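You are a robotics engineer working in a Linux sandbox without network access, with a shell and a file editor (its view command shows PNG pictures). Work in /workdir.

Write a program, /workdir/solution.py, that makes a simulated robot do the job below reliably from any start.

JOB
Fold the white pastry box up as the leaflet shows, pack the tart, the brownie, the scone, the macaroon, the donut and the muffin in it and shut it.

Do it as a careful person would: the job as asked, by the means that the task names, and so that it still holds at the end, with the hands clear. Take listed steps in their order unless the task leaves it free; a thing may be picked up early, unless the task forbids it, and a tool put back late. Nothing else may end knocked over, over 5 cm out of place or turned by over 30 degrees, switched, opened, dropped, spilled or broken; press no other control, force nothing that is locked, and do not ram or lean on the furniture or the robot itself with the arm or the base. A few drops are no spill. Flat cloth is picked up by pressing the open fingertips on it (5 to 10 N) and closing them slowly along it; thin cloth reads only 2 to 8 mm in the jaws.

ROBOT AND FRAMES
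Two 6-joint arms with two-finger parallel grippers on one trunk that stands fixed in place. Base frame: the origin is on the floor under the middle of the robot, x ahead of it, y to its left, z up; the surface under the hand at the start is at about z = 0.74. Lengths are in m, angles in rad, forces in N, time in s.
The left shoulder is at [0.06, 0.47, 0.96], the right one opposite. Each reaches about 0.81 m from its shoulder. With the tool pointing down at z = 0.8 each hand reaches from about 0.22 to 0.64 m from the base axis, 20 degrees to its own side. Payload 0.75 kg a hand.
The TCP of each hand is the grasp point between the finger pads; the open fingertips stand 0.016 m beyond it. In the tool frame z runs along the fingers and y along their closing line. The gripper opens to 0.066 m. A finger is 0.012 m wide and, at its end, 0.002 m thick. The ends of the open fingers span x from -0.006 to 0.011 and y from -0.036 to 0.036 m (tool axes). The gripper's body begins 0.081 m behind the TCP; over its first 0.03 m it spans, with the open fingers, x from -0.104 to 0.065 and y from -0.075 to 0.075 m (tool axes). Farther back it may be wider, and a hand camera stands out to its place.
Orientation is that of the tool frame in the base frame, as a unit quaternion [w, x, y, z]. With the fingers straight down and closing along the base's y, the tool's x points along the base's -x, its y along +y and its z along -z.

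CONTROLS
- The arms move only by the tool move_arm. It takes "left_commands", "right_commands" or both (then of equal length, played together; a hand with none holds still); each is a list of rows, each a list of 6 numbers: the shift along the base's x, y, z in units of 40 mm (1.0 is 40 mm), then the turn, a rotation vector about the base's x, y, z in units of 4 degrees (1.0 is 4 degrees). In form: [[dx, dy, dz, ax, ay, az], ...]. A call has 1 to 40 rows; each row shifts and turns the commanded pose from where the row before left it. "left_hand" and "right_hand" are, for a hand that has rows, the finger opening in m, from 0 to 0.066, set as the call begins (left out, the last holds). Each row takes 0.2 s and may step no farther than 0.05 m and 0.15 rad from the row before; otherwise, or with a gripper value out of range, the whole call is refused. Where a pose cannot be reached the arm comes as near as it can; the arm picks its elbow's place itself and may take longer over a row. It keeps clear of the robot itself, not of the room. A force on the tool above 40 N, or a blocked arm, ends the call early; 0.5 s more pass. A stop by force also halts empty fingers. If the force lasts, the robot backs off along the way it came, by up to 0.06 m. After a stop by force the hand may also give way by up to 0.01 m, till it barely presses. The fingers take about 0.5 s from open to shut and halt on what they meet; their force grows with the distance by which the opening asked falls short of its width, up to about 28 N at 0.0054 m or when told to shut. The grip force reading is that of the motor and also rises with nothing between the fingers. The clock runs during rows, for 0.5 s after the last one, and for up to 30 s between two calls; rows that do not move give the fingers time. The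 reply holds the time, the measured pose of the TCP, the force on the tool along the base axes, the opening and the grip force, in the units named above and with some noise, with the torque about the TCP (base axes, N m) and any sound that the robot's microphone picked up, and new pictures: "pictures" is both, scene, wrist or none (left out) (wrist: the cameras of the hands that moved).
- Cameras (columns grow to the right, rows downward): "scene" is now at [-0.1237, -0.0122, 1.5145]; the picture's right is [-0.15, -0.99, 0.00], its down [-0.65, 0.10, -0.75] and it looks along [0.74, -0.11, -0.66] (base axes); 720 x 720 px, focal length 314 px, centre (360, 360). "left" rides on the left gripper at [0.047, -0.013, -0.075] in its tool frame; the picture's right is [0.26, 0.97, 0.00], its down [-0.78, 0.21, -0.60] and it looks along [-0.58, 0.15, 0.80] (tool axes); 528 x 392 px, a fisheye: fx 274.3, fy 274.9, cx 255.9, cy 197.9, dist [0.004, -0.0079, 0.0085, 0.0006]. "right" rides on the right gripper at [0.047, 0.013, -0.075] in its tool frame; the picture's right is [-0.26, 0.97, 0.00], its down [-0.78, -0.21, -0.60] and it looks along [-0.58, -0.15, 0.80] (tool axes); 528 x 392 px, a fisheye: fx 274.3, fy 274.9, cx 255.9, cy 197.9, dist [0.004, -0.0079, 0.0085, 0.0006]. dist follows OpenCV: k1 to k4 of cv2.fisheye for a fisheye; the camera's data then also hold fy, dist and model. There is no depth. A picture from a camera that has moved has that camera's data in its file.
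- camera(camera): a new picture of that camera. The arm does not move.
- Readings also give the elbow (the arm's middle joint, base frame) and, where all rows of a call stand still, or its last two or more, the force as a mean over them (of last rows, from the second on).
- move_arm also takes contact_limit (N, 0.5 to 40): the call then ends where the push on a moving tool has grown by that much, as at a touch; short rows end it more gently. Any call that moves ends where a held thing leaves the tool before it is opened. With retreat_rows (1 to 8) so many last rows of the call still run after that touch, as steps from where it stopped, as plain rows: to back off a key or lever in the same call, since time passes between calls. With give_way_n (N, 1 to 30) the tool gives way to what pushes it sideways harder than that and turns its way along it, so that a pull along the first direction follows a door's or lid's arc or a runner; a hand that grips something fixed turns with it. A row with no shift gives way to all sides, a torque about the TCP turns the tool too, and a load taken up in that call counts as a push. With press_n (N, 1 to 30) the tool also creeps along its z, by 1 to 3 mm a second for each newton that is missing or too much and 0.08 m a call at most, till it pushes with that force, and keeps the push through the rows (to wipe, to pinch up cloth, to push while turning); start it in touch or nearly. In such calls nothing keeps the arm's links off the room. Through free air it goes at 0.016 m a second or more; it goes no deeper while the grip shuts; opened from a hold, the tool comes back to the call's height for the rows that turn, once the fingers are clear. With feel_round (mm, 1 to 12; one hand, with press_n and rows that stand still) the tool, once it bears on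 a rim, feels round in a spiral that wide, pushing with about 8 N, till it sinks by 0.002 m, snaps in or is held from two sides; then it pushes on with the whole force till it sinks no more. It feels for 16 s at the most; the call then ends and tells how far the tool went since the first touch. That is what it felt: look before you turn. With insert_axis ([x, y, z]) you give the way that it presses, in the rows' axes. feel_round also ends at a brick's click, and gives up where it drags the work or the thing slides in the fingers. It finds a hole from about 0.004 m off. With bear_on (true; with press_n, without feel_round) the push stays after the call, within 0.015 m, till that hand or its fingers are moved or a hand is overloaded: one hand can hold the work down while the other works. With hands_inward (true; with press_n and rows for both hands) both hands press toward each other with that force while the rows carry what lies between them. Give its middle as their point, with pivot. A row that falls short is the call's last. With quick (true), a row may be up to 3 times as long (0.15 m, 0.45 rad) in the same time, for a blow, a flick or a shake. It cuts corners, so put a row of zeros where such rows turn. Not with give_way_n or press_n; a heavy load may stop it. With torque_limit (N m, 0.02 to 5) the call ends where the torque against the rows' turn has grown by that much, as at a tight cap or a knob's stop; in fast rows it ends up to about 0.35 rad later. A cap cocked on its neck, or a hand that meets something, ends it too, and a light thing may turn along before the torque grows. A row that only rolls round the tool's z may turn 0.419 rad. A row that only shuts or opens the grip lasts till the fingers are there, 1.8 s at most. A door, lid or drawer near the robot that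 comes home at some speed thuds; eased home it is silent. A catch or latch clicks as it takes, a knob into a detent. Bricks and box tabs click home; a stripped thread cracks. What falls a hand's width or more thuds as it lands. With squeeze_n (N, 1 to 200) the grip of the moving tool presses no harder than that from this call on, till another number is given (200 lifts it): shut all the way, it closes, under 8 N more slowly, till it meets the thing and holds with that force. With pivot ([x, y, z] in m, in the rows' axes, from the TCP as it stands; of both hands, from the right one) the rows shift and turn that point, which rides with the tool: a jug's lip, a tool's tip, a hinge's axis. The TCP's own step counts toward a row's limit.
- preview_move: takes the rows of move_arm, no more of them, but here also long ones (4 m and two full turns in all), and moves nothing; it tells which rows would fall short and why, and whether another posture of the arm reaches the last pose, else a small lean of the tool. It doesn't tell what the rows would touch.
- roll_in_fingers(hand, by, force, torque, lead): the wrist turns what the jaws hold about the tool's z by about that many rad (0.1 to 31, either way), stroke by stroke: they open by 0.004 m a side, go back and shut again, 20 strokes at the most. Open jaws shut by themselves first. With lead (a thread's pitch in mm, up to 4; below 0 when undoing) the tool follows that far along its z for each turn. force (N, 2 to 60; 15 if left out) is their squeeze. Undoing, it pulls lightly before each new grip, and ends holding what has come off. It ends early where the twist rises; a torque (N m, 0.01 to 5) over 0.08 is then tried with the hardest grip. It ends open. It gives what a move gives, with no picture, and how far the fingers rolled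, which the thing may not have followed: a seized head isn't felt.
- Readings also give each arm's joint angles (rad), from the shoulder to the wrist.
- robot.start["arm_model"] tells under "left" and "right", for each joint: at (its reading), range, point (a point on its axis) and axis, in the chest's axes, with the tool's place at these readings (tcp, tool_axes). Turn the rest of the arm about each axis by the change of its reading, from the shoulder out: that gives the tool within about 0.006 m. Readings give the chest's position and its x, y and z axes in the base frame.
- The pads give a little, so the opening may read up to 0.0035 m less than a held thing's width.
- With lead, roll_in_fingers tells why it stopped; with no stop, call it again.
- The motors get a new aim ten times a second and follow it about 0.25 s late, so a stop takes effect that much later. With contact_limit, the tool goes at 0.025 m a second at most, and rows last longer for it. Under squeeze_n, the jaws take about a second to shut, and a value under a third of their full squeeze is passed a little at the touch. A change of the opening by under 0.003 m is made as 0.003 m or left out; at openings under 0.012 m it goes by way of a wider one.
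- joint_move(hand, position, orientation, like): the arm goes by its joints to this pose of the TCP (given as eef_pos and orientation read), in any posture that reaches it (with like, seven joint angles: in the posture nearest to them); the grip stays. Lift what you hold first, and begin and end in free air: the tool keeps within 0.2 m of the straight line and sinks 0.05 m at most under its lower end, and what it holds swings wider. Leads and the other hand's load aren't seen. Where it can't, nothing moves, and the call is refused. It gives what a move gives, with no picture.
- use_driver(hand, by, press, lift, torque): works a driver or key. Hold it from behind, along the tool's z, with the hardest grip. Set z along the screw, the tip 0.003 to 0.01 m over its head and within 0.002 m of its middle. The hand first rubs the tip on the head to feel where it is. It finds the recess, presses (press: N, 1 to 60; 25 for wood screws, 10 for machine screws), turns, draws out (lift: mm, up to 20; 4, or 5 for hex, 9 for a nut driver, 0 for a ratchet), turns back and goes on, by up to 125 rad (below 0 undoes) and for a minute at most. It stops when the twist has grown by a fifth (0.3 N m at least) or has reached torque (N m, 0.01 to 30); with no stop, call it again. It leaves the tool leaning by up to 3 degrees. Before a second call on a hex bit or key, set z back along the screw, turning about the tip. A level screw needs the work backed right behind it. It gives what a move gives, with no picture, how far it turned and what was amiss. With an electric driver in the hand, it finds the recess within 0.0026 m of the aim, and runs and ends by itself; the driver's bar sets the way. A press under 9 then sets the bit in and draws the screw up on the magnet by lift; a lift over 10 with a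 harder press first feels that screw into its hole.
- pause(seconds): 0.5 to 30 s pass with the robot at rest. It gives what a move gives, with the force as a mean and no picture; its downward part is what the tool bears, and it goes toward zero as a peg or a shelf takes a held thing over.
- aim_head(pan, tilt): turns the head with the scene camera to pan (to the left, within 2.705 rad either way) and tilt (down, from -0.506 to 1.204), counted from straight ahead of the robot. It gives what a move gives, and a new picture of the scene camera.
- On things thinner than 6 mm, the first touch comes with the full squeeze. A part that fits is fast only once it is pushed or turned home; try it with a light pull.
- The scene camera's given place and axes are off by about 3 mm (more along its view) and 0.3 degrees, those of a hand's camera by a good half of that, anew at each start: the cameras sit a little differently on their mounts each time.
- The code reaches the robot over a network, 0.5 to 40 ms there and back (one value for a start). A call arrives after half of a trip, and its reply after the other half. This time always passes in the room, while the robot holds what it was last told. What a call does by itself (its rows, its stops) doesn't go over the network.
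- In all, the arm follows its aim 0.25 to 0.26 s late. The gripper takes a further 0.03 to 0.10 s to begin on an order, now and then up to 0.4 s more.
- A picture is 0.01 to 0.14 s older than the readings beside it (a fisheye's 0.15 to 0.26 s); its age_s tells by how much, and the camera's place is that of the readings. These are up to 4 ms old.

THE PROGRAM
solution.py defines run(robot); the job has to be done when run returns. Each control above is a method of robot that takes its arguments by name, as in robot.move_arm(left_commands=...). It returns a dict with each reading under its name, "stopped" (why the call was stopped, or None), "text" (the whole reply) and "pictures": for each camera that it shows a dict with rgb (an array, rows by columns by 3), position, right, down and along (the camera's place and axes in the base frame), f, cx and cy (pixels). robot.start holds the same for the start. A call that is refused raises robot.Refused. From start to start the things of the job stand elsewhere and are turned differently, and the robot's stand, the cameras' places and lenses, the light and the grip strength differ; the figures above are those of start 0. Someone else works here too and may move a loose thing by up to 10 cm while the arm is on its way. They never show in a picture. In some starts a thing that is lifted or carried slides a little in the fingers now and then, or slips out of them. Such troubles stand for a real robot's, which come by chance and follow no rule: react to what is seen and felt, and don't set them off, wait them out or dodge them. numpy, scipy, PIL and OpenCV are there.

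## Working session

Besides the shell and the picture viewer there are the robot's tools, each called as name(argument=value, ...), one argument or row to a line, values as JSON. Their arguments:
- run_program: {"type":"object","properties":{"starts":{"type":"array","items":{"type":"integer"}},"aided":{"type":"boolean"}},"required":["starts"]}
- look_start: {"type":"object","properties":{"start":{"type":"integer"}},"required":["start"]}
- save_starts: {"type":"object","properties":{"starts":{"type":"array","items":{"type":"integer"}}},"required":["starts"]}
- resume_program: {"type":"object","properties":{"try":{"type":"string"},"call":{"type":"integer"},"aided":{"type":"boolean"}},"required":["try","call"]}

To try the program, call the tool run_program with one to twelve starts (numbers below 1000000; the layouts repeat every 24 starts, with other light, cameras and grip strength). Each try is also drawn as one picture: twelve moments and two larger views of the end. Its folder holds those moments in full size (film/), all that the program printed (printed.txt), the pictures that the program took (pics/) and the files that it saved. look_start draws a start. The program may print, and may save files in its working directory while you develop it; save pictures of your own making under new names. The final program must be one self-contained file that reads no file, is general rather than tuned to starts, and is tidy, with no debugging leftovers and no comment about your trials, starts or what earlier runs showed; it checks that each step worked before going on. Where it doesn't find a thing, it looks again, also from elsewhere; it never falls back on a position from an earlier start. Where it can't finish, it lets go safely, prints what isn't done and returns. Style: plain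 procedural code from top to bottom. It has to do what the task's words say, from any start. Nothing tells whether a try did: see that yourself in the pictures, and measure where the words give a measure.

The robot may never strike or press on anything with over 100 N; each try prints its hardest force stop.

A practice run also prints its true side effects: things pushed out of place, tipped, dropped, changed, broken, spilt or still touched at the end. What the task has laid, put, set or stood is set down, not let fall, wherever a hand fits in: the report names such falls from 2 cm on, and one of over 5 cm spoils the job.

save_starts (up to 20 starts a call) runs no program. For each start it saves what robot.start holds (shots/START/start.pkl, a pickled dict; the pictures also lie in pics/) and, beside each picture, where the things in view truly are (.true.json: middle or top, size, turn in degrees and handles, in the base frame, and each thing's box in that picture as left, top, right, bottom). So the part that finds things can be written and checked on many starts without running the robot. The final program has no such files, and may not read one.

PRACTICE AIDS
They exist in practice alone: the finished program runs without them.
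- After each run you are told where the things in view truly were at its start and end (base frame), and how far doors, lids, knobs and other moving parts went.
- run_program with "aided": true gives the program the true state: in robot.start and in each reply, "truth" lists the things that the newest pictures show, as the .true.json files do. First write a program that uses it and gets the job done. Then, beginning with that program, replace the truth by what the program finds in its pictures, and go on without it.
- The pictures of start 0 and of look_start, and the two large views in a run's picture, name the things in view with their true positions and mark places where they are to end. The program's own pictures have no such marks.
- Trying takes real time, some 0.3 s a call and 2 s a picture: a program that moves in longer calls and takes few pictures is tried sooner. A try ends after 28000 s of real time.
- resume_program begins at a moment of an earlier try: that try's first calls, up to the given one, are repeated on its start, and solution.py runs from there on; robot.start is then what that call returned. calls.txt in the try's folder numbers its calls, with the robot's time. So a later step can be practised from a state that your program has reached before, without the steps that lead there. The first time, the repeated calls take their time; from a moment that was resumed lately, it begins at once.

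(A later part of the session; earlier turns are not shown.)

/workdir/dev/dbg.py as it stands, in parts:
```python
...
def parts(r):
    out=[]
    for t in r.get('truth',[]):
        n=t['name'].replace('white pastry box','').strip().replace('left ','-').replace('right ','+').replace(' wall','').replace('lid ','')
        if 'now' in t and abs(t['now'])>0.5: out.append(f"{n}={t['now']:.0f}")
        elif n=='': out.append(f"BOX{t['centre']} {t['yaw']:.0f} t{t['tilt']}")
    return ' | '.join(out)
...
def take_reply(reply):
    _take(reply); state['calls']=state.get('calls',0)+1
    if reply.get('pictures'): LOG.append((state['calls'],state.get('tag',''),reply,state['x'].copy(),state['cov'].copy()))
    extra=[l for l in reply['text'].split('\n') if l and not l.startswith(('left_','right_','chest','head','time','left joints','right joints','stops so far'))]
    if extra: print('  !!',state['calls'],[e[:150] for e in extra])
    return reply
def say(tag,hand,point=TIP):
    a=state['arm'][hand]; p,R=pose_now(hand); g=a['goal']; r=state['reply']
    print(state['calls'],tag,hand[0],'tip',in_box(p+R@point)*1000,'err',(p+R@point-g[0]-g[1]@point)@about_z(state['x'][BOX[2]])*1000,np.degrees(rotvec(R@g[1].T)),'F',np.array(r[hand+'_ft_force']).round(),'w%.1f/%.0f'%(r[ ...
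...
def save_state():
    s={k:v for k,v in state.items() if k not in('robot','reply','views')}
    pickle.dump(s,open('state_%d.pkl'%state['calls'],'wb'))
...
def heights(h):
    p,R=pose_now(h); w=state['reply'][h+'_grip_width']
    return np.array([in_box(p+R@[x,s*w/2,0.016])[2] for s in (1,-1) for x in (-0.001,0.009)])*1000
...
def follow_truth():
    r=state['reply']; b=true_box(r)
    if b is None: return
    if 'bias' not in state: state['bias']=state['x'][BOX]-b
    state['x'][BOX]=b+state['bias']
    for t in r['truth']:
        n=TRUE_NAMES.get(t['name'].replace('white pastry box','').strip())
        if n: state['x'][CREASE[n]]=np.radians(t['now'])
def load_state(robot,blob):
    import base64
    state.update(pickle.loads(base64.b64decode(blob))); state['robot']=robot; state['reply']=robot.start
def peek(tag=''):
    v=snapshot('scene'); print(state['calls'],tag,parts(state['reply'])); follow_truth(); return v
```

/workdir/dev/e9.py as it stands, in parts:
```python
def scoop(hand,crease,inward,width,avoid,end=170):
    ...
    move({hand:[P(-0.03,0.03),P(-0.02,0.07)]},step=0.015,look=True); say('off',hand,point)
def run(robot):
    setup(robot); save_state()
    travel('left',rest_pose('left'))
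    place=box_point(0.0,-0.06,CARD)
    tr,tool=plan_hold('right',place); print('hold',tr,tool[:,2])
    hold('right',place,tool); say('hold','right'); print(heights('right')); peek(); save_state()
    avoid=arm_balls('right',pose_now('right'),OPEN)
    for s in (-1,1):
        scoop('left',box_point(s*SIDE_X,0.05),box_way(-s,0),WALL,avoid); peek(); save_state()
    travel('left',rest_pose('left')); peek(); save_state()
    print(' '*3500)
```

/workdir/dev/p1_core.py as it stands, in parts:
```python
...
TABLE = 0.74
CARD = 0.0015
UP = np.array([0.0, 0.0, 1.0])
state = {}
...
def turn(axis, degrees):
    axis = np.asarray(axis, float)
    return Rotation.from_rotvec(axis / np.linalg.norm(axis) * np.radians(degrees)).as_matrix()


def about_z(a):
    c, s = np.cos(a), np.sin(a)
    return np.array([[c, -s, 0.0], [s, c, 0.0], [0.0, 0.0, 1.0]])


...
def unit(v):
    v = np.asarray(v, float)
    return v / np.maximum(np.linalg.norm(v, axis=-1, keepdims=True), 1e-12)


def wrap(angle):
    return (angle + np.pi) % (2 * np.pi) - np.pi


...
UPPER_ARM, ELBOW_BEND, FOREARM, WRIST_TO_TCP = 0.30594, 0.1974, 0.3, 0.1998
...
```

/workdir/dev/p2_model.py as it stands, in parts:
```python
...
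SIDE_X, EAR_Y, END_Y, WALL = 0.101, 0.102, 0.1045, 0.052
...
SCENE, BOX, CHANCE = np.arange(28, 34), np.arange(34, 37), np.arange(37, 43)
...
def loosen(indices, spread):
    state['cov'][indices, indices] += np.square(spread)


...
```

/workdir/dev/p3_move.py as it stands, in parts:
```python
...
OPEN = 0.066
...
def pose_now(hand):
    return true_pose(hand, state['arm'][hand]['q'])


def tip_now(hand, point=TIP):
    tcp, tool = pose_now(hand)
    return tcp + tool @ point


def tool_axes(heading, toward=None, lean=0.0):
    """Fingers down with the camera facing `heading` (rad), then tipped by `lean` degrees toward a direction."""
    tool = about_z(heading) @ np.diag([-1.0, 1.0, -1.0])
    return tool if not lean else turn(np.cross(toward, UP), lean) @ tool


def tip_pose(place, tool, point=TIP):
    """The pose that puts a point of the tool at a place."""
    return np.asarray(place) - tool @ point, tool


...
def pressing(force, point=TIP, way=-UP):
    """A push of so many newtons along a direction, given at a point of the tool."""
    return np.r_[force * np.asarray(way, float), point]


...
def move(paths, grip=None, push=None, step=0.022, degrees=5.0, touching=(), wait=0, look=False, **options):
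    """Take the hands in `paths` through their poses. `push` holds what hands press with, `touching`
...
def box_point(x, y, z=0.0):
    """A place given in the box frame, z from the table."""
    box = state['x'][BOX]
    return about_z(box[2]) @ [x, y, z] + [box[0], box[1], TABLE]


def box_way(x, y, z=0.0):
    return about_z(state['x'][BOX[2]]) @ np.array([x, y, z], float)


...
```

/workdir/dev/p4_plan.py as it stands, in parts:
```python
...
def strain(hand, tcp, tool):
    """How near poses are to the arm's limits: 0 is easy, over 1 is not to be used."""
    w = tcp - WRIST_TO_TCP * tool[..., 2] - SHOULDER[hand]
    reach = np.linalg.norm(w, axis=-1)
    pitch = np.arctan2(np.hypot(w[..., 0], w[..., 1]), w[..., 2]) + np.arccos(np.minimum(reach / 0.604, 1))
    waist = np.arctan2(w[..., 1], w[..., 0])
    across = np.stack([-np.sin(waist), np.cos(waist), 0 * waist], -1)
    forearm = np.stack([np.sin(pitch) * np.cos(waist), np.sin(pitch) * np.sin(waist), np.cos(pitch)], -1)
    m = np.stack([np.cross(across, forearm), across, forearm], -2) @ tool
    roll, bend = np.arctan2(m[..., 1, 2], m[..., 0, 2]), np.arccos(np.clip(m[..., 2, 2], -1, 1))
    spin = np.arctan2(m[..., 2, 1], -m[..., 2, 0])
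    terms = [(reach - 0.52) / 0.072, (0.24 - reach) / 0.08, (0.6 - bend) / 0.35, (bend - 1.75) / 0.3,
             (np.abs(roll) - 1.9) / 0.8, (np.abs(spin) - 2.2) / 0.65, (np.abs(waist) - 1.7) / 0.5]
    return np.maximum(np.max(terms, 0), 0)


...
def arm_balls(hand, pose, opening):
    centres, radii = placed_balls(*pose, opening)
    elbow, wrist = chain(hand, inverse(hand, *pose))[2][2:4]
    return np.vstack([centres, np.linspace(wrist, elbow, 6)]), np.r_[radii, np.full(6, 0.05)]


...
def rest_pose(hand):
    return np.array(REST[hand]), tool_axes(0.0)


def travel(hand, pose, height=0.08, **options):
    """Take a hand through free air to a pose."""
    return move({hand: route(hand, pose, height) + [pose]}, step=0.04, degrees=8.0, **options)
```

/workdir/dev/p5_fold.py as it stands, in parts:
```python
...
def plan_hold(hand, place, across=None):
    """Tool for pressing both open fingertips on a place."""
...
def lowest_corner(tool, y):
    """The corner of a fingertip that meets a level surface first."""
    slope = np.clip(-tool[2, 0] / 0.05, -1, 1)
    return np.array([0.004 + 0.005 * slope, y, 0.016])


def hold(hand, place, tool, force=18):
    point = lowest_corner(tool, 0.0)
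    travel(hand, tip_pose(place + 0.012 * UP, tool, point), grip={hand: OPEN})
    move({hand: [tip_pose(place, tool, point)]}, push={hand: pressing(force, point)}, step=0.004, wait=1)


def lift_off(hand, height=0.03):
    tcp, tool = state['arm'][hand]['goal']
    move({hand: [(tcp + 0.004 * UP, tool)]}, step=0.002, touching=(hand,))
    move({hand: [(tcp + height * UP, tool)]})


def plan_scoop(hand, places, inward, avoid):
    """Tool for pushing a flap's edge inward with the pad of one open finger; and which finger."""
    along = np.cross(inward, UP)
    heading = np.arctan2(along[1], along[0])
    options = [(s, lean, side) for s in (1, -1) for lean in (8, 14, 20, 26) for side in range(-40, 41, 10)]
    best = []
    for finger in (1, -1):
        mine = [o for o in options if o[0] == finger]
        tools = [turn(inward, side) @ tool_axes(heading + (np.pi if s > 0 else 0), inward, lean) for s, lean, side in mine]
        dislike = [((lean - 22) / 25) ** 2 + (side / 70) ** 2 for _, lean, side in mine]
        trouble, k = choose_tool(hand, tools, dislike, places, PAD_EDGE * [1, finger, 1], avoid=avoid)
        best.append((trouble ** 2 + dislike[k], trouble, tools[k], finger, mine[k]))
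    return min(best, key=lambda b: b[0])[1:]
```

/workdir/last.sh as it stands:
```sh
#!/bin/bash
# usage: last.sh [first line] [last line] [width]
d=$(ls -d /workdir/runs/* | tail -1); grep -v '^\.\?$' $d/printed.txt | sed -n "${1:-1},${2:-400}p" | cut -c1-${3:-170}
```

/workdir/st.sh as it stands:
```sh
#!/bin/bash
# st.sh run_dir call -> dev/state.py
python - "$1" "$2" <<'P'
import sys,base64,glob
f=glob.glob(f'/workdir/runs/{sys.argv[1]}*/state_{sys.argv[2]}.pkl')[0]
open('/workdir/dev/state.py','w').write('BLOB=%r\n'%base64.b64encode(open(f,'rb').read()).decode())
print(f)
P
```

View /workdir/pics/m.png

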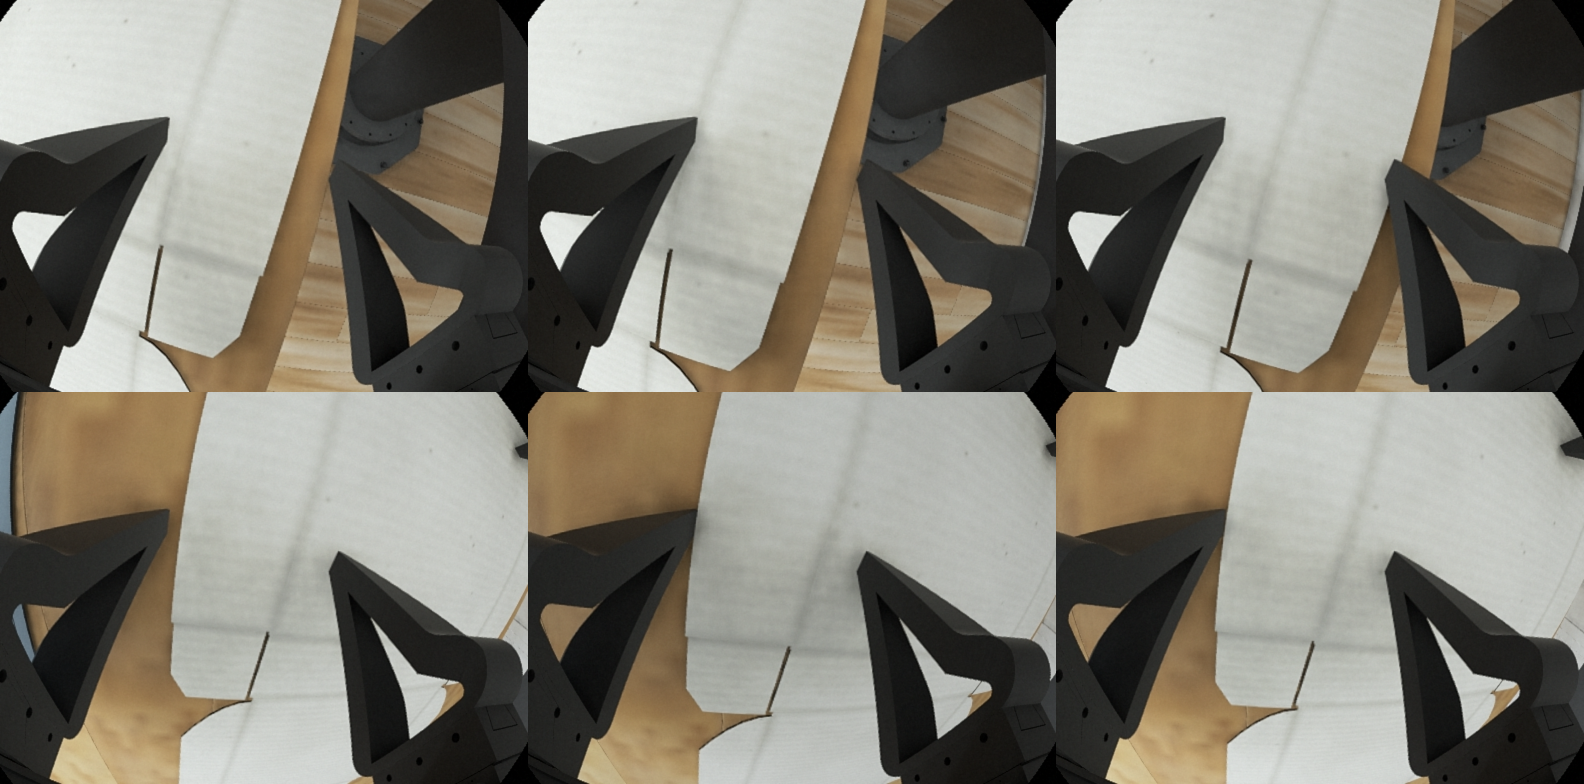

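```bash
cd /workdir && python - <<'E'
s=open('dev/p4_plan.py').read()
s=s.replace("""    pitch = np.arctan2(np.hypot(w[..., 0], w[..., 1]), w[..., 2]) + np.arccos(np.minimum(reach / 0.604, 1))
""","""    slope, crook = np.arctan2(np.hypot(w[..., 0], w[..., 1]), w[..., 2]), np.arccos(np.minimum(reach / 0.605, 1))
    pitch, shoulder = slope + crook, slope - crook - ELBOW_BEND
""")
s=s.replace("(np.abs(waist) - 1.7) / 0.5]","(np.abs(waist) - 1.7) / 0.5, (shoulder - 0.93) / 0.2]")
open('dev/p4_plan.py','w').write(s)
s=open('dev/p5_fold.py').read()
s=s.replace("def plan_scoop(",'''def slide_box(hand, target, force=10):
    """Slide the box to a new pose under the fingertips that hold it."""
    start, (tcp, tool) = state['x'][BOX].copy(), state['arm'][hand]['goal']
    change = np.r_[target[:2] - start[:2], wrap(target[2] - start[2])]
    poses = []
    for share in np.linspace(0.1, 1, 10):
        swing = about_z(change[2] * share)
        poses.append((swing @ (tcp - [*start[:2], 0]) + [*(start[:2] + share * change[:2]), 0], swing @ tool))
    point, way = lowest_corner(tool, 0.0), unit(poses[-1][0] - tcp)
    move({hand: poses}, push={hand: pressing(force, point, 0.3 * way - UP)}, step=0.01, degrees=3)
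    state['x'][BOX] = start + change
    loosen(BOX, [0.004, 0.004, 0.03])


def plan_scoop(''')
open('dev/p5_fold.py','w').write(s)
s=open('dev/e9.py').read()
s=s[:s.index('def run')]+'''def run(robot):
    load_state(robot,BLOB); peek()
    place=box_point(0.0,0.0,CARD)
    tr,tool=plan_hold('left',place); print('hold',tr,tool[:,2])
    travel('right',rest_pose('right'))
    hold('left',place,tool,10); say('hold','left'); print(heights('left'))
    slide_box('left',np.array([0.425,0.19,0.0])); say('slid','left'); print(state['x'][BOX]); lift_off('left'); state['bias']=state['bias']; peek(); print(state['x'][BOX])
    travel('left',rest_pose('left'))
    place=box_point(0.0,-0.07,CARD)
    tr,tool=plan_hold('right',place); print('hold',tr,tool[:,2])
    hold('right',place,tool); say('hold','right'); print(heights('right')); peek(); save_state()
    avoid=arm_balls('right',pose_now('right'),OPEN)
    for s in (-1,1):
        scoop('left',box_point(s*SIDE_X,0.04),box_way(-s,0),WALL,avoid); peek(); save_state()
    travel('left',rest_pose('left')); peek(); save_state()
    print(' '*3500)
'''
open('dev/e9.py','w').write(s)
s=open('dev/dbg.py').read()
s=s.replace("'stops so far'","'stops so far','taken'")
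open('dev/dbg.py','w').write(s)
E
./st.sh 018 7; cat > mke.sh <<'E'
#!/bin/bash
./mk.sh p1_core.py p2_model.py p3_move.py p4_plan.py p5_fold.py dbg.py state.py "$@"
E
chmod +x mke.sh; ./mke.sh e9.py; head -12 runs/018_start5/calls.txt
```

```text
/workdir/runs/018_start5/state_7.pkl
1 4.9 s move_arm
2 8.0 s move_arm
3 13.0 s move_arm
4 15.3 s move_arm
5 19.6 s move_arm
6 22.4 s move_arm
7 26.1 s move_arm
8 28.2 s move_arm
9 31.5 s move_arm
10 32.4 s move_arm
11 32.5 s camera
12 37.4 s move_arm
```

resume_program(
  try="018_start5",
  call=7,
  aided=true,
)

```text
start 5: the program ran to its end; ended at 85 s after 32 calls; force stops 0; side effects: tart box is still touched; picture: runs/019_start5/film.png
truly, at the start (base frame, m): white pastry box middle [0.415, 0.226, 0.741], turned -4.0 degrees; tart middle [0.314, -0.241, 0.751], turned -155.0 degrees; white pastry box inside top [0.415, 0.227, 0.742], turned -4.0 degrees; brownie middle [0.333, -0.323, 0.751], turned -35.0 degrees; scone middle [0.337, -0.135, 0.753], turned -80.0 degrees; macaroon middle [0.547, -0.065, 0.754], turned -7.0 degrees; donut middle [0.428, -0.306, 0.75], turned 150.0 degrees; muffin middle [0.493, -0.182, 0.755], turned 65.0 degrees; white pastry box left front ear middle [0.28, 0.103, 0.741], turned to -0.0 degrees (shut 90.0, open 0.0); white pastry box front wall middle [0.406, 0.095, 0.741], turned to -0.0 degrees (shut 90.0, open 0.0); white pastry box wall top middle [0.405, 0.067, 0.741], turned to -0.0 degrees (shut 90.0, open 0.0); white pastry box inner wall middle [0.403, 0.039, 0.741], turned to -0.0 degrees (shut 90.0, open 0.0); white pastry box left side middle [0.288, 0.234, 0.741], turned to 0.0 degrees (shut 90.0, open 0.0); white pastry box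 right front ear middle [0.533, 0.086, 0.741], turned to -0.0 degrees (shut 90.0, open 0.0); white pastry box right side middle [0.542, 0.217, 0.741], turned to 0.0 degrees (shut 90.0, open 0.0); white pastry box left back ear middle [0.298, 0.364, 0.741], turned to 0.0 degrees (shut 90.0, open 0.0)
truly, at the end (base frame, m): white pastry box middle [0.428, 0.189, 0.741], turned -1.0 degrees; tart middle [0.314, -0.241, 0.751], turned -155.0 degrees; white pastry box inside top [0.428, 0.191, 0.742], turned -1.0 degrees; brownie middle [0.333, -0.323, 0.751], turned -35.0 degrees; scone middle [0.337, -0.135, 0.753], turned -80.0 degrees; macaroon middle [0.547, -0.065, 0.754], turned -7.0 degrees; white pastry box front wall middle [0.425, 0.059, 0.741], turned to 0.0 degrees (shut 90.0, open 0.0); white pastry box wall top middle [0.424, 0.03, 0.741], turned to -0.0 degrees (shut 90.0, open 0.0); white pastry box inner wall middle [0.424, 0.002, 0.741], turned to -0.0 degrees (shut 90.0, open 0.0); white pastry box left front ear middle [0.298, 0.061, 0.741], turned to 0.0 degrees (shut 90.0, open 0.0); white pastry box right front ear middle [0.552, 0.055, 0.741], turned to 0.0 degrees (shut 90.0, open 0.0); white pastry box left side middle [0.301, 0.192, 0.741], turned to 0.0 degrees (shut 90.0, open 0.0); white pastry box right side middle [0.555, 0.187, 0.741], turned to 0.0 degrees (shut 90.0, open 0.0); white pastry box back wall middle [0.43, 0.32, 0.741], turned to 0.0 degrees (shut 90.0, open 0.0); white pastry box left back ear middle [0.304, 0.322, 0.741], turned to 0.0 degrees (shut 90.0, open 0.0); white pastry box right back ear middle [0.557, 0.317, 0.741], turned to 0.0 degrees (shut 90.0, open 0.0)
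truly, parts that move: white pastry box left front ear turns from 90 (shut) to 0 (open) degrees: -0 at the start, -0 to -0 on the way, 0 at the end; white pastry box front wall turns from 90 (shut) to 0 (open) degrees: -0 at the start, -0 to -0 on the way, 0 at the end; white pastry box wall top turns from 90 (shut) to 0 (open) degrees: -0 at the start, -0 to -0 on the way, -0 at the end; white pastry box inner wall turns from 90 (shut) to 0 (open) degrees: -0 at the start, -0 to -0 on the way, -0 at the end; white pastry box left side turns from 90 (shut) to 0 (open) degrees: 0 at the start, 0 to 0 on the way, 0 at the end; white pastry box right front ear turns from 90 (shut) to 0 (open) degrees: -0 at the start, -0 to -0 on the way, 0 at the end; white pastry box right side turns from 90 (shut) to 0 (open) degrees: 0 at the start, 0 to 0 on the way, 0 at the end; white pastry box left back ear turns from 90 (shut) to 0 (open) degrees: 0 at the start, 0 to 0 on the way, 0 at the end
```

```bash
cd /workdir && ./last.sh 1 80 200 | sed 's/BOX\[/B[/; s/, 0.741\]/]/'
```

```text
8  B[0.415, 0.226] -4 t0
hold 0.29299881097004826 [ 0.6  0.1 -0.8]
11 hold l tip [2.4 0.8 5.4] err [-1.4  0.2  0.7] [-0.5 -0.1  0.2] F [-5.  3. 12.] w65.6/0 
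[8.3 1.9 8.9 2.5]
12 slid l tip [3.2 1.2 5.7] err [-0.6  0.5  0.9] [-0.3 -0.3  0.5] F [-5. 10. 11.] w65.6/0 
[0.4 0.2 0. ]
15  B[0.431, 0.188] -3 t0
[ 0.4  0.2 -0. ]
hold 0.8884714480277706 [ 0.3  0.5 -0.8]
18 hold r tip [ -0.3 -67.3   5.7] err [-2.2 -0.7  1. ] [-0.3 -0.   0.3] F [ 0. -1. 16.] w65.9/0 
[8.8 2.4 9.1 2.7]
19  B[0.431, 0.188] -3 t0
scoop 0.5302321579639369 (1, 8, 0) -0.9902680687415703
20 above l tip [-161.8   42.    12.4] err [-0.8  2.   0.4] [ 0.3 -0.1 -0.5] F [ 2. -3.  4.] w65.9/0 B[0.431, 0.188] -3 t0
21 down l tip [-161.5   41.3    1.4] err [-0.5  1.3  1.4] [ 0.4 -0.4 -0.1] F [-5.  5. 13.] w65.9/0 
22 in l tip [-154.1   39.6    1.5] err [-2.1 -0.4  1.5] [ 0.3 -0.2 -0.7] F [-15.   6.  12.] w65.9/0 B[0.431, 0.188] -3 t0
23 rise l tip [-144.4   38.3   10.6] err [ 4.6 -1.7  2.6] [-0.5 -0.9  0.4] F [-3.  0. -6.] w65.9/0 B[0.431, 0.188] -3 t0
24 rise2 l tip [-121.9   37.4   22.6] err [ 1.1 -2.6  0.6] [-0.2 -0.6  0.3] F [-6.  4.  2.] w65.9/0 B[0.431, 0.188] -3 t0
25 over l tip [-69.9  39.8   5.7] err [-3.4 -0.2 -2.4] [ 0.3  0.2 -0.1] F [-6.  5.  4.] w65.9/0 B[0.431, 0.188] -3 t0
26  B[0.431, 0.188] -3 t0
27 off l tip [-80.   39.9  69.9] err [ 1.  -0.1 -0.1] [ 0.1 -0.3  0.3] F [ 7. -4. -5.] w65.9/0 B[0.431, 0.188] -3 t0
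28  B[0.431, 0.188] -3 t0
scoop 0.49954134043924003 (-1, 8, 20) -0.9902680687415701
29 above l tip [158.3  39.   10.3] err [-2.7 -1.  -1.7] [-0.  -0.3 -0.4] F [ 0. -1.  3.] w65.9/0 B[0.431, 0.188] -3 t0
30 down l tip [157.9  41.   -0.6] err [-3.1  1.  -0.6] [ 0.3  0.4 -0.1] F [-16.   7.   8.] w65.1/0 
31 in l tip [149.4  42.5  -0.3] err [-2.6  2.5 -0.3] [0.1 0.2 0. ] F [21. -4. -0.] w65.9/0 B[0.428, 0.189] -1 t0
32 rise l tip [144.2  36.6   6.2] err [-4.8 -3.4 -1.8] [-0.   0.9 -0. ] F [14. -4. -5.] w65.9/0 B[0.428, 0.189] -1 t0
33 rise2 l tip [123.6  39.5  23.3] err [ 0.6 -0.5  1.3] [ 0.1  0.2 -0.3] F [14. -4. -5.] w65.9/0 B[0.428, 0.189] -1 t0
34 over l tip [67.5 41.9  5.7] err [ 1.   1.9 -2.4] [0.6 0.3 0.2] F [ 3. -1.  4.] w65.9/0 B[0.428, 0.189] -1 t0
35  B[0.428, 0.189] -1 t0
36 off l tip [87.  35.8 72.2] err [ 1.7 -0.3  2.2] [ 0.1 -0.2  0.2] F [-1. -0. -5.] w65.9/0 B[0.428, 0.189] -1 t0
37  B[0.428, 0.189] -1 t0
39  B[0.428, 0.189] -1 t0
                                                                                                                                                                                                        
```

```bash
cd /workdir && cat > dev/e10.py <<'E'
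def trial(hand,crease,inward,width,lean,side,finger,mode):
    at=lambda out,z: crease-inward*out+UP*z
    along=np.cross(inward,UP); heading=np.arctan2(along[1],along[0])
    tool=turn(inward,side)@tool_axes(heading+(np.pi if finger>0 else 0),inward,lean)
    point=lowest_corner(tool,finger*OPEN/2)
    P=lambda out,z: tip_pose(at(out,z),tool,point)
    def rep(t):
        w=state['reply'][hand+'_grip_width']; p=tip_now(hand,point*[1,w/OPEN,1])-crease
        return '%s(%.1f,%.1f|w%.0f f%.0f)'%(t,(-p@inward-width)*1000,p[2]*1000,w*1000,state['reply'][hand+'_finger_force'])
    out=[]
    travel(hand,P(width+0.005,0.008),height=0.02,grip={hand:OPEN},squeeze_n=200); out.append(rep('a'))
    move({hand:[P(width+0.005,0.0)]},push={hand:pressing(4,point)},step=0.003); out.append(rep('d'))
    if mode==0:
        move({hand:[P(width-0.002,0.0)]},push={hand:pressing(1,point,6*inward-3*UP)},step=0.002); out.append(rep('i'))
        move({hand:[P(width-0.008,0.007)]},push={hand:pressing(1,point,6*inward)},step=0.0015,look=True); out.append(rep('r'))
    if mode==1:
        move({hand:[P(width-0.002,0.0)]},push={hand:pressing(1,point,6*inward-3*UP)},step=0.002); out.append(rep('i'))
        move({hand:[P(width-0.003,0.007)]},grip={hand:0.046},push={hand:pressing(1,point,5*inward)},step=0.0015,look=True,squeeze_n=6); out.append(rep('r'))
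    if mode==2:
        move({hand:[P(width+0.005,0.0)]},grip={hand:0.048},push={hand:pressing(6,point)},wait=5,squeeze_n=8); out.append(rep('i'))
        move({hand:[P(width+0.003,0.007)]},grip={hand:0.04},push={hand:pressing(1,point,2*inward)},step=0.0015,look=True); out.append(rep('r'))
    print(state['calls'],lean,side,mode,' '.join(out),parts(state['reply']))
    move({hand:[P(width+0.012,0.012)]},step=0.005,grip={hand:OPEN},look=True); follow_truth()
def run(robot):
    load_state(robot,BLOB); peek()
    lift_off('right')
    place=box_point(-0.04,-0.06,CARD)
    tr,tool=plan_hold('right',place); hold('right',place,tool,20); say('hold','right'); peek(); save_state()
    for lean,side in ((8,20),(0,20),(0,0)):
        for mode in (0,1,2):
            trial('left',box_point(SIDE_X,0.0),box_way(-1,0),WALL,lean,side,-1,mode)
    print(' '*3500)
E
./st.sh 019 19; ./mke.sh e10.py
```

```text
/workdir/runs/019_start5/state_19.pkl
```

resume_program(
  try="019_start5",
  call=19,
  aided=true,
)

```text
start 5: the program ran to its end; ended at 126 s after 51 calls; force stops 0; side effects: tart box is still touched; picture: runs/020_start5/film.png
truly, at the start (base frame, m): white pastry box middle [0.415, 0.226, 0.741], turned -4.0 degrees; tart middle [0.314, -0.241, 0.751], turned -155.0 degrees; white pastry box inside top [0.415, 0.227, 0.742], turned -4.0 degrees; brownie middle [0.333, -0.323, 0.751], turned -35.0 degrees; scone middle [0.337, -0.135, 0.753], turned -80.0 degrees; macaroon middle [0.547, -0.065, 0.754], turned -7.0 degrees; donut middle [0.428, -0.306, 0.75], turned 150.0 degrees; muffin middle [0.493, -0.182, 0.755], turned 65.0 degrees; white pastry box left front ear middle [0.28, 0.103, 0.741], turned to -0.0 degrees (shut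 90.0, open 0.0); white pastry box front wall middle [0.406, 0.095, 0.741], turned to -0.0 degrees (shut 90.0, open 0.0); white pastry box wall top middle [0.405, 0.067, 0.741], turned to -0.0 degrees (shut 90.0, open 0.0); white pastry box inner wall middle [0.403, 0.039, 0.741], turned to -0.0 degrees (shut 90.0, open 0.0); white pastry box left side middle [0.288, 0.234, 0.741], turned to 0.0 degrees (shut 90.0, open 0.0); white pastry box right front ear middle [0.533, 0.086, 0.741], turned to -0.0 degrees (shut 90.0, open 0.0); white pastry box right side middle [0.542, 0.217, 0.741], turned to 0.0 degrees (shut 90.0, open 0.0); white pastry box left back ear middle [0.298, 0.364, 0.741], turned to 0.0 degrees (shut 90.0, open 0.0)
truly, at the end (base frame, m): white pastry box middle [0.424, 0.194, 0.741], turned 0.0 degrees; tart middle [0.314, -0.241, 0.751], turned -155.0 degrees; white pastry box inside top [0.424, 0.195, 0.742], turned 0.0 degrees; brownie middle [0.333, -0.323, 0.751], turned -35.0 degrees; scone middle [0.337, -0.135, 0.753], turned -80.0 degrees; macaroon middle [0.547, -0.065, 0.754], turned -7.0 degrees; muffin middle [0.493, -0.182, 0.755], turned 65.0 degrees; white pastry box right side middle [0.551, 0.195, 0.742], turned to 1.5 degrees (shut 90.0, open 0.0); white pastry box front wall middle [0.425, 0.063, 0.741], turned to 0.0 degrees (shut 90.0, open 0.0); white pastry box wall top middle [0.425, 0.034, 0.741], turned to -0.0 degrees (shut 90.0, open 0.0); white pastry box left side middle [0.297, 0.192, 0.741], turned to 0.0 degrees (shut 90.0, open 0.0); white pastry box left front ear middle [0.298, 0.061, 0.741], turned to 0.1 degrees (shut 90.0, open 0.0); white pastry box right back ear middle [0.549, 0.325, 0.742], turned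 to -0.0 degrees (shut 90.0, open 0.0); white pastry box inner wall middle [0.425, 0.007, 0.741], turned to -0.0 degrees (shut 90.0, open 0.0); white pastry box right front ear middle [0.552, 0.063, 0.742], turned to 0.0 degrees (shut 90.0, open 0.0); white pastry box back wall middle [0.423, 0.324, 0.741], turned to 0.0 degrees (shut 90.0, open 0.0)
truly, parts that move: white pastry box left front ear turns from 90 (shut) to 0 (open) degrees: -0 at the start, -0 to 0.1 on the way, 0.1 at the end; white pastry box front wall turns from 90 (shut) to 0 (open) degrees: -0 at the start, -0 to -0 on the way, 0 at the end; white pastry box wall top turns from 90 (shut) to 0 (open) degrees: -0 at the start, -0 to -0 on the way, -0 at the end; white pastry box inner wall turns from 90 (shut) to 0 (open) degrees: -0 at the start, -0 to -0 on the way, -0 at the end; white pastry box left side turns from 90 (shut) to 0 (open) degrees: 0 at the start, 0 to 0 on the way, 0 at the end; white pastry box right front ear turns from 90 (shut) to 0 (open) degrees: -0 at the start, -0 to -0 on the way, 0 at the end; white pastry box right side turns from 90 (shut) to 0 (open) degrees: 0 at the start, 0 to 16.9 on the way, 1.5 at the end; white pastry box left back ear turns from 90 (shut) to 0 (open) degrees: 0 at the start, 0 to 0 on the way, 0 at the end
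```

```bash
cd /workdir && sed -i 's/| cut/| sed "s\/BOX\\[\/B[\/; s\/, 0.741\\]\/]\/" | grep -v "^ *$" | cut/' last.sh && ./last.sh 1 80 220
```

```text
20  B[0.431, 0.188] -3 t0
24 hold r tip [-41.3 -57.3   5.9] err [-3.  -0.8  1.1] [-0.2  0.3  0.3] F [-3. -6. 23.] w65.9/0 
25  B[0.431, 0.189] -3 t0
29 8 20 0 a(3.9,8.7|w66 f0) d(3.4,-0.4|w66 f0) i(-1.6,-0.3|w66 f0) r(-16.2,2.1|w66 f0) B[0.429, 0.19] -1 t0
34 8 20 1 a(2.8,7.8|w66 f0) d(1.6,-0.4|w65 f0) i(-0.8,-0.1|w66 f0) r(-18.8,6.4|w48 f0) B[0.427, 0.191] -1 t0
39 8 20 2 a(4.8,7.6|w66 f0) d(2.3,-0.6|w65 f0) i(1.1,-0.4|w49 f2) r(-2.0,14.4|w41 f4) B[0.427, 0.192] -1 t0 | +side=17
44 0 20 0 a(5.9,8.4|w66 f0) d(3.9,1.6|w66 f0) i(0.4,2.4|w66 f0) r(-15.4,3.4|w66 f0) B[0.427, 0.192] -1 t0 | +side=1
49 0 20 1 a(4.0,7.6|w66 f0) d(2.9,1.4|w66 f0) i(0.4,2.2|w66 f1) r(-18.6,5.3|w48 f0) B[0.425, 0.193] 0 t0 | +side=1
54 0 20 2 a(4.8,8.4|w66 f0) d(3.4,1.2|w66 f1) i(1.0,2.4|w52 f3) r(-11.8,7.1|w40 f0) B[0.425, 0.193] 0 t0 | +side=1
59 0 0 0 a(3.9,7.1|w66 f0) d(2.9,0.7|w66 f1) i(-3.7,1.4|w66 f0) r(-15.8,4.3|w66 f0) B[0.425, 0.193] 0 t0 | +side=1
64 0 0 1 a(3.9,5.2|w66 f0) d(3.4,1.2|w66 f1) i(1.1,2.0|w66 f1) r(-19.5,5.0|w47 f0) B[0.424, 0.194] 1 t0 | +side=1
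69 0 0 2 a(3.7,8.7|w66 f0) d(2.4,0.8|w66 f0) i(1.1,1.4|w58 f5) r(-12.5,9.4|w40 f0) B[0.424, 0.194] 1 t0 | +side=2
```

```bash
cd /workdir && cat > dev/e10.py <<'E'
def trial(hand,crease,inward,width,lean,side,finger,sq,pre):
    at=lambda out,z: crease-inward*out+UP*z
    along=np.cross(inward,UP); heading=np.arctan2(along[1],along[0])
    tool=turn(inward,side)@tool_axes(heading+(np.pi if finger>0 else 0),inward,lean)
    point=lowest_corner(tool,finger*OPEN/2)
    P=lambda out,z: tip_pose(at(out,z),tool,point)
    def rep(t):
        w=state['reply'][hand+'_grip_width']; p=tip_now(hand,point*[1,w/OPEN,1])-crease
        return '%s(%.1f,%.1f|w%.0f f%.1f)'%(t,(-p@inward-width)*1000,p[2]*1000,w*1000,state['reply'][hand+'_finger_force'])
    out=[]
    travel(hand,P(width+0.007,0.008),height=0.02,grip={hand:OPEN},squeeze_n=200)
    move({hand:[P(width+0.007,0.0)]},push={hand:pressing(pre,point)},step=0.003); out.append(rep('d'))
    kw={hand+'_commands':[[0]*6]*8,hand+'_hand':0.03}
    take_reply(state['robot'].move_arm(squeeze_n=sq,**kw)); out.append(rep('i'))
    w=state['reply'][hand+'_grip_width']
    move({hand:[P(width+0.007,0.003)]},grip={hand:w-0.003},push={hand:pressing(0.01,point)},step=0.001,look=True); out.append(rep('r'))
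    print(state['calls'],lean,side,sq,pre,' '.join(out),parts(state['reply']))
    move({hand:[P(width+0.015,0.006)]},step=0.005,grip={hand:OPEN},squeeze_n=200,look=True); follow_truth()
def run(robot):
    load_state(robot,BLOB); peek()
    for lean,side,sq,pre in ((7,20,2,3),(7,20,3,3),(7,20,5,3),(7,35,3,3),(7,5,3,3),(7,20,3,7),(14,30,3,3),(7,20,8,3),(7,20,3,1)):
        trial('left',box_point(SIDE_X,0.0),box_way(-1,0),WALL,lean,side,-1,sq,pre)
    print(' '*3500)
E
./st.sh 020 25; ./mke.sh e10.py
```

```text
/workdir/runs/020_start5/state_25.pkl
```

resume_program(
  try="020_start5",
  call=25,
  aided=true,
)

```text
start 5: the program ran to its end; ended at 169 s after 46 calls; force stops 0; side effects: tart box is still touched; picture: runs/021_start5/film.png
truly, at the start (base frame, m): white pastry box middle [0.415, 0.226, 0.741], turned -4.0 degrees; tart middle [0.314, -0.241, 0.751], turned -155.0 degrees; white pastry box inside top [0.415, 0.227, 0.742], turned -4.0 degrees; brownie middle [0.333, -0.323, 0.751], turned -35.0 degrees; scone middle [0.337, -0.135, 0.753], turned -80.0 degrees; macaroon middle [0.547, -0.065, 0.754], turned -7.0 degrees; donut middle [0.428, -0.306, 0.75], turned 150.0 degrees; muffin middle [0.493, -0.182, 0.755], turned 65.0 degrees; white pastry box left front ear middle [0.28, 0.103, 0.741], turned to -0.0 degrees (shut 90.0, open 0.0); white pastry box front wall middle [0.406, 0.095, 0.741], turned to -0.0 degrees (shut 90.0, open 0.0); white pastry box wall top middle [0.405, 0.067, 0.741], turned to -0.0 degrees (shut 90.0, open 0.0); white pastry box inner wall middle [0.403, 0.039, 0.741], turned to -0.0 degrees (shut 90.0, open 0.0); white pastry box left side middle [0.288, 0.234, 0.741], turned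 to 0.0 degrees (shut 90.0, open 0.0); white pastry box right front ear middle [0.533, 0.086, 0.741], turned to -0.0 degrees (shut 90.0, open 0.0); white pastry box right side middle [0.542, 0.217, 0.741], turned to 0.0 degrees (shut 90.0, open 0.0); white pastry box left back ear middle [0.298, 0.364, 0.741], turned to 0.0 degrees (shut 90.0, open 0.0)
truly, at the end (base frame, m): white pastry box middle [0.421, 0.194, 0.741], turned 2.0 degrees; tart middle [0.314, -0.241, 0.751], turned -155.0 degrees; white pastry box inside top [0.421, 0.195, 0.742], turned 2.0 degrees; brownie middle [0.333, -0.323, 0.751], turned -35.0 degrees; scone middle [0.337, -0.135, 0.753], turned -80.0 degrees; macaroon middle [0.547, -0.065, 0.754], turned -7.0 degrees; muffin middle [0.493, -0.182, 0.755], turned 65.0 degrees; white pastry box right side middle [0.548, 0.198, 0.741], turned to 0.6 degrees (shut 90.0, open 0.0); white pastry box front wall middle [0.425, 0.064, 0.741], turned to 0.0 degrees (shut 90.0, open 0.0); white pastry box wall top middle [0.426, 0.035, 0.741], turned to -0.0 degrees (shut 90.0, open 0.0); white pastry box left side middle [0.294, 0.191, 0.741], turned to 0.0 degrees (shut 90.0, open 0.0); white pastry box left front ear middle [0.298, 0.059, 0.741], turned to 0.1 degrees (shut 90.0, open 0.0); white pastry box right back ear middle [0.544, 0.328, 0.741], turned to 0.0 degrees (shut 90.0, open 0.0); white pastry box inner wall middle [0.426, 0.007, 0.741], turned to -0.0 degrees (shut 90.0, open 0.0); white pastry box right front ear middle [0.551, 0.066, 0.741], turned to 0.0 degrees (shut 90.0, open 0.0); white pastry box back wall middle [0.417, 0.325, 0.741], turned to 0.0 degrees (shut 90.0, open 0.0)
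truly, parts that move: white pastry box left front ear turns from 90 (shut) to 0 (open) degrees: -0 at the start, -0 to 0.1 on the way, 0.1 at the end; white pastry box front wall turns from 90 (shut) to 0 (open) degrees: -0 at the start, -0 to -0 on the way, 0 at the end; white pastry box wall top turns from 90 (shut) to 0 (open) degrees: -0 at the start, -0 to -0 on the way, -0 at the end; white pastry box inner wall turns from 90 (shut) to 0 (open) degrees: -0 at the start, -0 to -0 on the way, -0 at the end; white pastry box left side turns from 90 (shut) to 0 (open) degrees: 0 at the start, 0 to 0 on the way, 0 at the end; white pastry box right front ear turns from 90 (shut) to 0 (open) degrees: -0 at the start, -0 to -0 on the way, 0 at the end; white pastry box right side turns from 90 (shut) to 0 (open) degrees: 0 at the start, 0 to 8.2 on the way, 0.6 at the end; white pastry box left back ear turns from 90 (shut) to 0 (open) degrees: 0 at the start, 0 to 0 on the way, 0 at the end
```

```bash
cd /workdir && ./last.sh 1 80 220
```

```text
26  B[0.431, 0.189] -3 t0
30 7 20 2 3 d(6.1,-0.6|w66 f0.1) i(1.4,-0.7|w48 f2.1) r(-2.4,7.7|w44 f0.1) B[0.431, 0.189] -2 t0
35 7 20 3 3 d(5.6,-0.4|w65 f0.0) i(0.4,-0.2|w45 f2.0) r(-5.2,6.0|w40 f0.0) B[0.431, 0.19] -2 t0
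40 7 20 5 3 d(4.7,-0.6|w66 f0.0) i(-1.9,-0.5|w39 f3.5) r(-6.9,6.6|w35 f0.0) B[0.429, 0.191] -1 t0
45 7 35 3 3 d(3.6,-0.0|w65 f0.1) i(-0.5,0.1|w46 f2.5) r(-0.4,1.3|w45 f3.0) B[0.428, 0.191] -1 t0 | +side=1
50 7 5 3 3 d(6.5,-0.9|w66 f0.1) i(-0.1,-0.7|w46 f3.0) r(-1.4,5.2|w46 f2.8) B[0.426, 0.192] 0 t0 | +side=8
55 7 20 3 7 d(6.3,-0.6|w65 f0.0) i(0.5,-0.5|w44 f2.3) r(-4.3,8.2|w42 f0.1) B[0.426, 0.193] 0 t0
60 14 30 3 3 d(6.0,-0.1|w66 f0.0) i(0.4,0.3|w44 f2.2) r(-4.3,10.7|w40 f0.2) B[0.426, 0.193] 0 t0
65 7 20 8 3 d(5.9,-0.6|w66 f0.0) i(-3.6,-0.0|w32 f4.8) r(-12.3,9.4|w29 f0.0) B[0.421, 0.194] 2 t0
70 7 20 3 1 d(7.6,-0.2|w66 f0.1) i(0.9,-0.2|w46 f2.1) r(-2.9,9.2|w44 f0.1) B[0.421, 0.194] 2 t0 | +side=1
```

```bash
cd /workdir && cat > dev/e10.py <<'E'
def trial(hand,crease,inward,width,lean,side,finger,sq,pre):
    at=lambda out,z: crease-inward*out+UP*z
    along=np.cross(inward,UP); heading=np.arctan2(along[1],along[0])
    tool=turn(inward,side)@tool_axes(heading+(np.pi if finger>0 else 0),inward,lean)
    point=lowest_corner(tool,finger*OPEN/2)
    P=lambda out,z: tip_pose(at(out,z),tool,point)
    def ang():
        t=[t['now'] for t in state['reply'].get('truth',[]) if t['name'].endswith('right side')]
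        return t[0] if t else -1
    def rep(t):
        w=state['reply'][hand+'_grip_width']; p=tip_now(hand,point*[1,w/OPEN,1])-crease
        return '%s(%.1f,%.1f w%.0f f%.1f a%.1f)'%(t,(-p@inward-width)*1000,p[2]*1000,w*1000,state['reply'][hand+'_finger_force'],ang())
    out=[]
    travel(hand,P(width+0.005,0.008),height=0.02,grip={hand:OPEN},squeeze_n=200)
    move({hand:[P(width+0.005,0.0)]},push={hand:pressing(pre,point)},step=0.003); out.append(rep('d'))
    kw={hand+'_commands':[[0]*6]*8,hand+'_hand':0.02}
    take_reply(state['robot'].move_arm(squeeze_n=sq,**kw)); out.append(rep('i'))
    a=state['arm'][hand]
    for k in range(16):
        take_reply(state['robot'].move_arm(pictures='wrist',**{hand+'_commands':[[0,0,0.025,0,0,0]]*2+[[0]*6]})); out.append(rep(''))
        a['aim']=(a['aim'][0]+0.002*UP,a['aim'][1])
        if tip_now(hand,point*[1,state['reply'][hand+'_grip_width']/OPEN,1])[2]>TABLE+0.008: break
    print(state['calls'],lean,side,sq,pre,' '.join(out),parts(state['reply']))
    move({hand:[P(width+0.015,0.006)]},step=0.005,grip={hand:OPEN},squeeze_n=200,look=True); follow_truth()
def run(robot):
    load_state(robot,BLOB); peek()
    for lean,side,sq,pre in ((7,20,4,3),(7,3,4,3),(7,30,4,3)):
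        trial('left',box_point(SIDE_X,0.0),box_way(-1,0),WALL,lean,side,-1,sq,pre)
    print(' '*3500)
E
./mke.sh e10.py
```

```text
(no output)
```

resume_program(
  try="020_start5",
  call=25,
  aided=true,
)

```text
start 5: the program ran to its end; ended at 149 s after 61 calls; force stops 0; side effects: tart box is still touched; picture: runs/022_start5/film.png
truly, at the start (base frame, m): white pastry box middle [0.415, 0.226, 0.741], turned -4.0 degrees; tart middle [0.314, -0.241, 0.751], turned -155.0 degrees; white pastry box inside top [0.415, 0.227, 0.742], turned -4.0 degrees; brownie middle [0.333, -0.323, 0.751], turned -35.0 degrees; scone middle [0.337, -0.135, 0.753], turned -80.0 degrees; macaroon middle [0.547, -0.065, 0.754], turned -7.0 degrees; donut middle [0.428, -0.306, 0.75], turned 150.0 degrees; muffin middle [0.493, -0.182, 0.755], turned 65.0 degrees; white pastry box left front ear middle [0.28, 0.103, 0.741], turned to -0.0 degrees (shut 90.0, open 0.0); white pastry box front wall middle [0.406, 0.095, 0.741], turned to -0.0 degrees (shut 90.0, open 0.0); white pastry box wall top middle [0.405, 0.067, 0.741], turned to -0.0 degrees (shut 90.0, open 0.0); white pastry box inner wall middle [0.403, 0.039, 0.741], turned to -0.0 degrees (shut 90.0, open 0.0); white pastry box left side middle [0.288, 0.234, 0.741], turned to 0.0 degrees (shut 90.0, open 0.0); white pastry box right front ear middle [0.533, 0.086, 0.741], turned to -0.0 degrees (shut 90.0, open 0.0); white pastry box right side middle [0.542, 0.217, 0.741], turned to 0.0 degrees (shut 90.0, open 0.0); white pastry box left back ear middle [0.298, 0.364, 0.741], turned to 0.0 degrees (shut 90.0, open 0.0)
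truly, at the end (base frame, m): white pastry box middle [0.428, 0.192, 0.741], turned -1.0 degrees; tart middle [0.314, -0.241, 0.751], turned -155.0 degrees; white pastry box inside top [0.428, 0.193, 0.742], turned -1.0 degrees; brownie middle [0.333, -0.323, 0.751], turned -35.0 degrees; scone middle [0.337, -0.135, 0.753], turned -80.0 degrees; macaroon middle [0.547, -0.065, 0.754], turned -7.0 degrees; muffin middle [0.493, -0.182, 0.755], turned 65.0 degrees; white pastry box right side middle [0.555, 0.189, 0.741], turned to -0.0 degrees (shut 90.0, open 0.0); white pastry box front wall middle [0.425, 0.061, 0.741], turned to 0.0 degrees (shut 90.0, open 0.0); white pastry box wall top middle [0.425, 0.033, 0.741], turned to -0.0 degrees (shut 90.0, open 0.0); white pastry box left front ear middle [0.299, 0.063, 0.741], turned to 0.0 degrees (shut 90.0, open 0.0); white pastry box left side middle [0.301, 0.194, 0.741], turned to 0.0 degrees (shut 90.0, open 0.0); white pastry box right back ear middle [0.557, 0.319, 0.741], turned to 0.0 degrees (shut 90.0, open 0.0); white pastry box inner wall middle [0.424, 0.005, 0.741], turned to -0.0 degrees (shut 90.0, open 0.0); white pastry box right front ear middle [0.552, 0.058, 0.741], turned to 0.0 degrees (shut 90.0, open 0.0); leaflet middle [0.745, 0.186, 0.873], turned -95.0 degrees
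truly, parts that move: white pastry box left front ear turns from 90 (shut) to 0 (open) degrees: -0 at the start, -0 to -0 on the way, 0 at the end; white pastry box front wall turns from 90 (shut) to 0 (open) degrees: -0 at the start, -0 to -0 on the way, 0 at the end; white pastry box wall top turns from 90 (shut) to 0 (open) degrees: -0 at the start, -0 to -0 on the way, -0 at the end; white pastry box inner wall turns from 90 (shut) to 0 (open) degrees: -0 at the start, -0 to -0 on the way, -0 at the end; white pastry box left side turns from 90 (shut) to 0 (open) degrees: 0 at the start, 0 to 0 on the way, 0 at the end; white pastry box right front ear turns from 90 (shut) to 0 (open) degrees: -0 at the start, -0 to -0 on the way, 0 at the end; white pastry box right side turns from 90 (shut) to 0 (open) degrees: 0 at the start, 0 to 0.4 on the way, -0 at the end; white pastry box left back ear turns from 90 (shut) to 0 (open) degrees: 0 at the start, 0 to 0 on the way, 0 at the end
```

```bash
cd /workdir && ./last.sh 1 80 700
```

```text
26  B[0.431, 0.189] -3 t0
45 7 20 4 3 d(3.3,-0.5 w66 f0.1 a0.0) i(0.4,-0.1 w47 f3.4 a0.1) (0.3,0.1 w47 f3.4 a0.1) (0.3,0.3 w47 f3.5 a0.1) (0.2,0.2 w47 f4.2 a0.1) (-0.2,0.9 w47 f4.0 a0.1) (-13.7,2.9 w30 f0.0 a-0.0) (-18.4,2.3 w21 f0.1 a-0.0) (-19.3,1.4 w21 f0.3 a-0.0) (-19.5,1.5 w21 f0.7 a-0.0) (-19.7,1.7 w21 f0.4 a-0.0) (-20.9,1.9 w21 f0.1 a-0.0) (-23.0,2.1 w21 f0.1 a-0.0) (-23.6,2.8 w21 f0.1 a-0.0) (-23.7,3.2 w21 f0.1 a-0.0) (-23.9,3.6 w21 f0.1 a-0.0) (-23.3,6.5 w21 f0.0 a-0.0) (-24.0,7.2 w21 f0.0 a-0.0) B[0.43, 0.19] -2 t0
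65 7 3 4 3 d(2.6,-1.2 w65 f0.0 a0.0) i(0.4,-0.2 w49 f3.0 a0.4) (0.4,-0.3 w49 f2.6 a0.3) (0.3,-0.7 w49 f4.2 a0.1) (0.2,-0.8 w49 f3.3 a0.1) (0.2,-0.8 w49 f4.3 a0.1) (-0.1,-0.5 w49 f4.3 a0.1) (-11.7,2.0 w38 f0.1 a-0.0) (-21.4,2.1 w20 f0.1 a-0.0) (-21.5,2.1 w20 f0.0 a-0.0) (-21.7,2.2 w20 f0.0 a-0.0) (-22.8,2.4 w20 f0.1 a-0.0) (-23.4,2.6 w20 f0.1 a-0.0) (-24.0,2.9 w20 f0.1 a-0.0) (-25.1,3.6 w20 f0.0 a-0.0) (-25.4,4.0 w20 f0.1 a-0.0) (-25.4,4.3 w20 f0.1 a-0.0) (-25.6,7.1 w20 f0.1 a-0.0) B[0.429, 0.191] -2 t0
85 7 30 4 3 d(3.3,-0.4 w65 f0.0 a0.0) i(0.6,-0.1 w49 f2.4 a0.0) (0.6,-0.1 w49 f3.1 a0.0) (0.5,-0.2 w49 f3.0 a0.0) (0.4,-0.1 w49 f2.8 a0.0) (0.4,-0.1 w49 f3.0 a0.0) (0.1,-0.0 w50 f3.9 a0.0) (0.1,0.2 w50 f3.8 a0.0) (-0.0,0.5 w50 f4.5 a0.0) (-0.2,0.7 w50 f4.9 a0.0) (-0.3,1.0 w50 f4.6 a0.0) (-0.4,0.9 w50 f4.8 a0.0) (-16.1,2.9 w35 f0.1 a-0.0) (-23.4,4.1 w20 f0.1 a-0.0) (-23.7,4.7 w20 f0.0 a-0.0) (-23.9,4.9 w20 f0.0 a-0.0) (-24.5,4.9 w20 f0.1 a-0.0) (-25.2,6.0 w20 f0.0 a-0.0) B[0.428, 0.192] -1 t0
```

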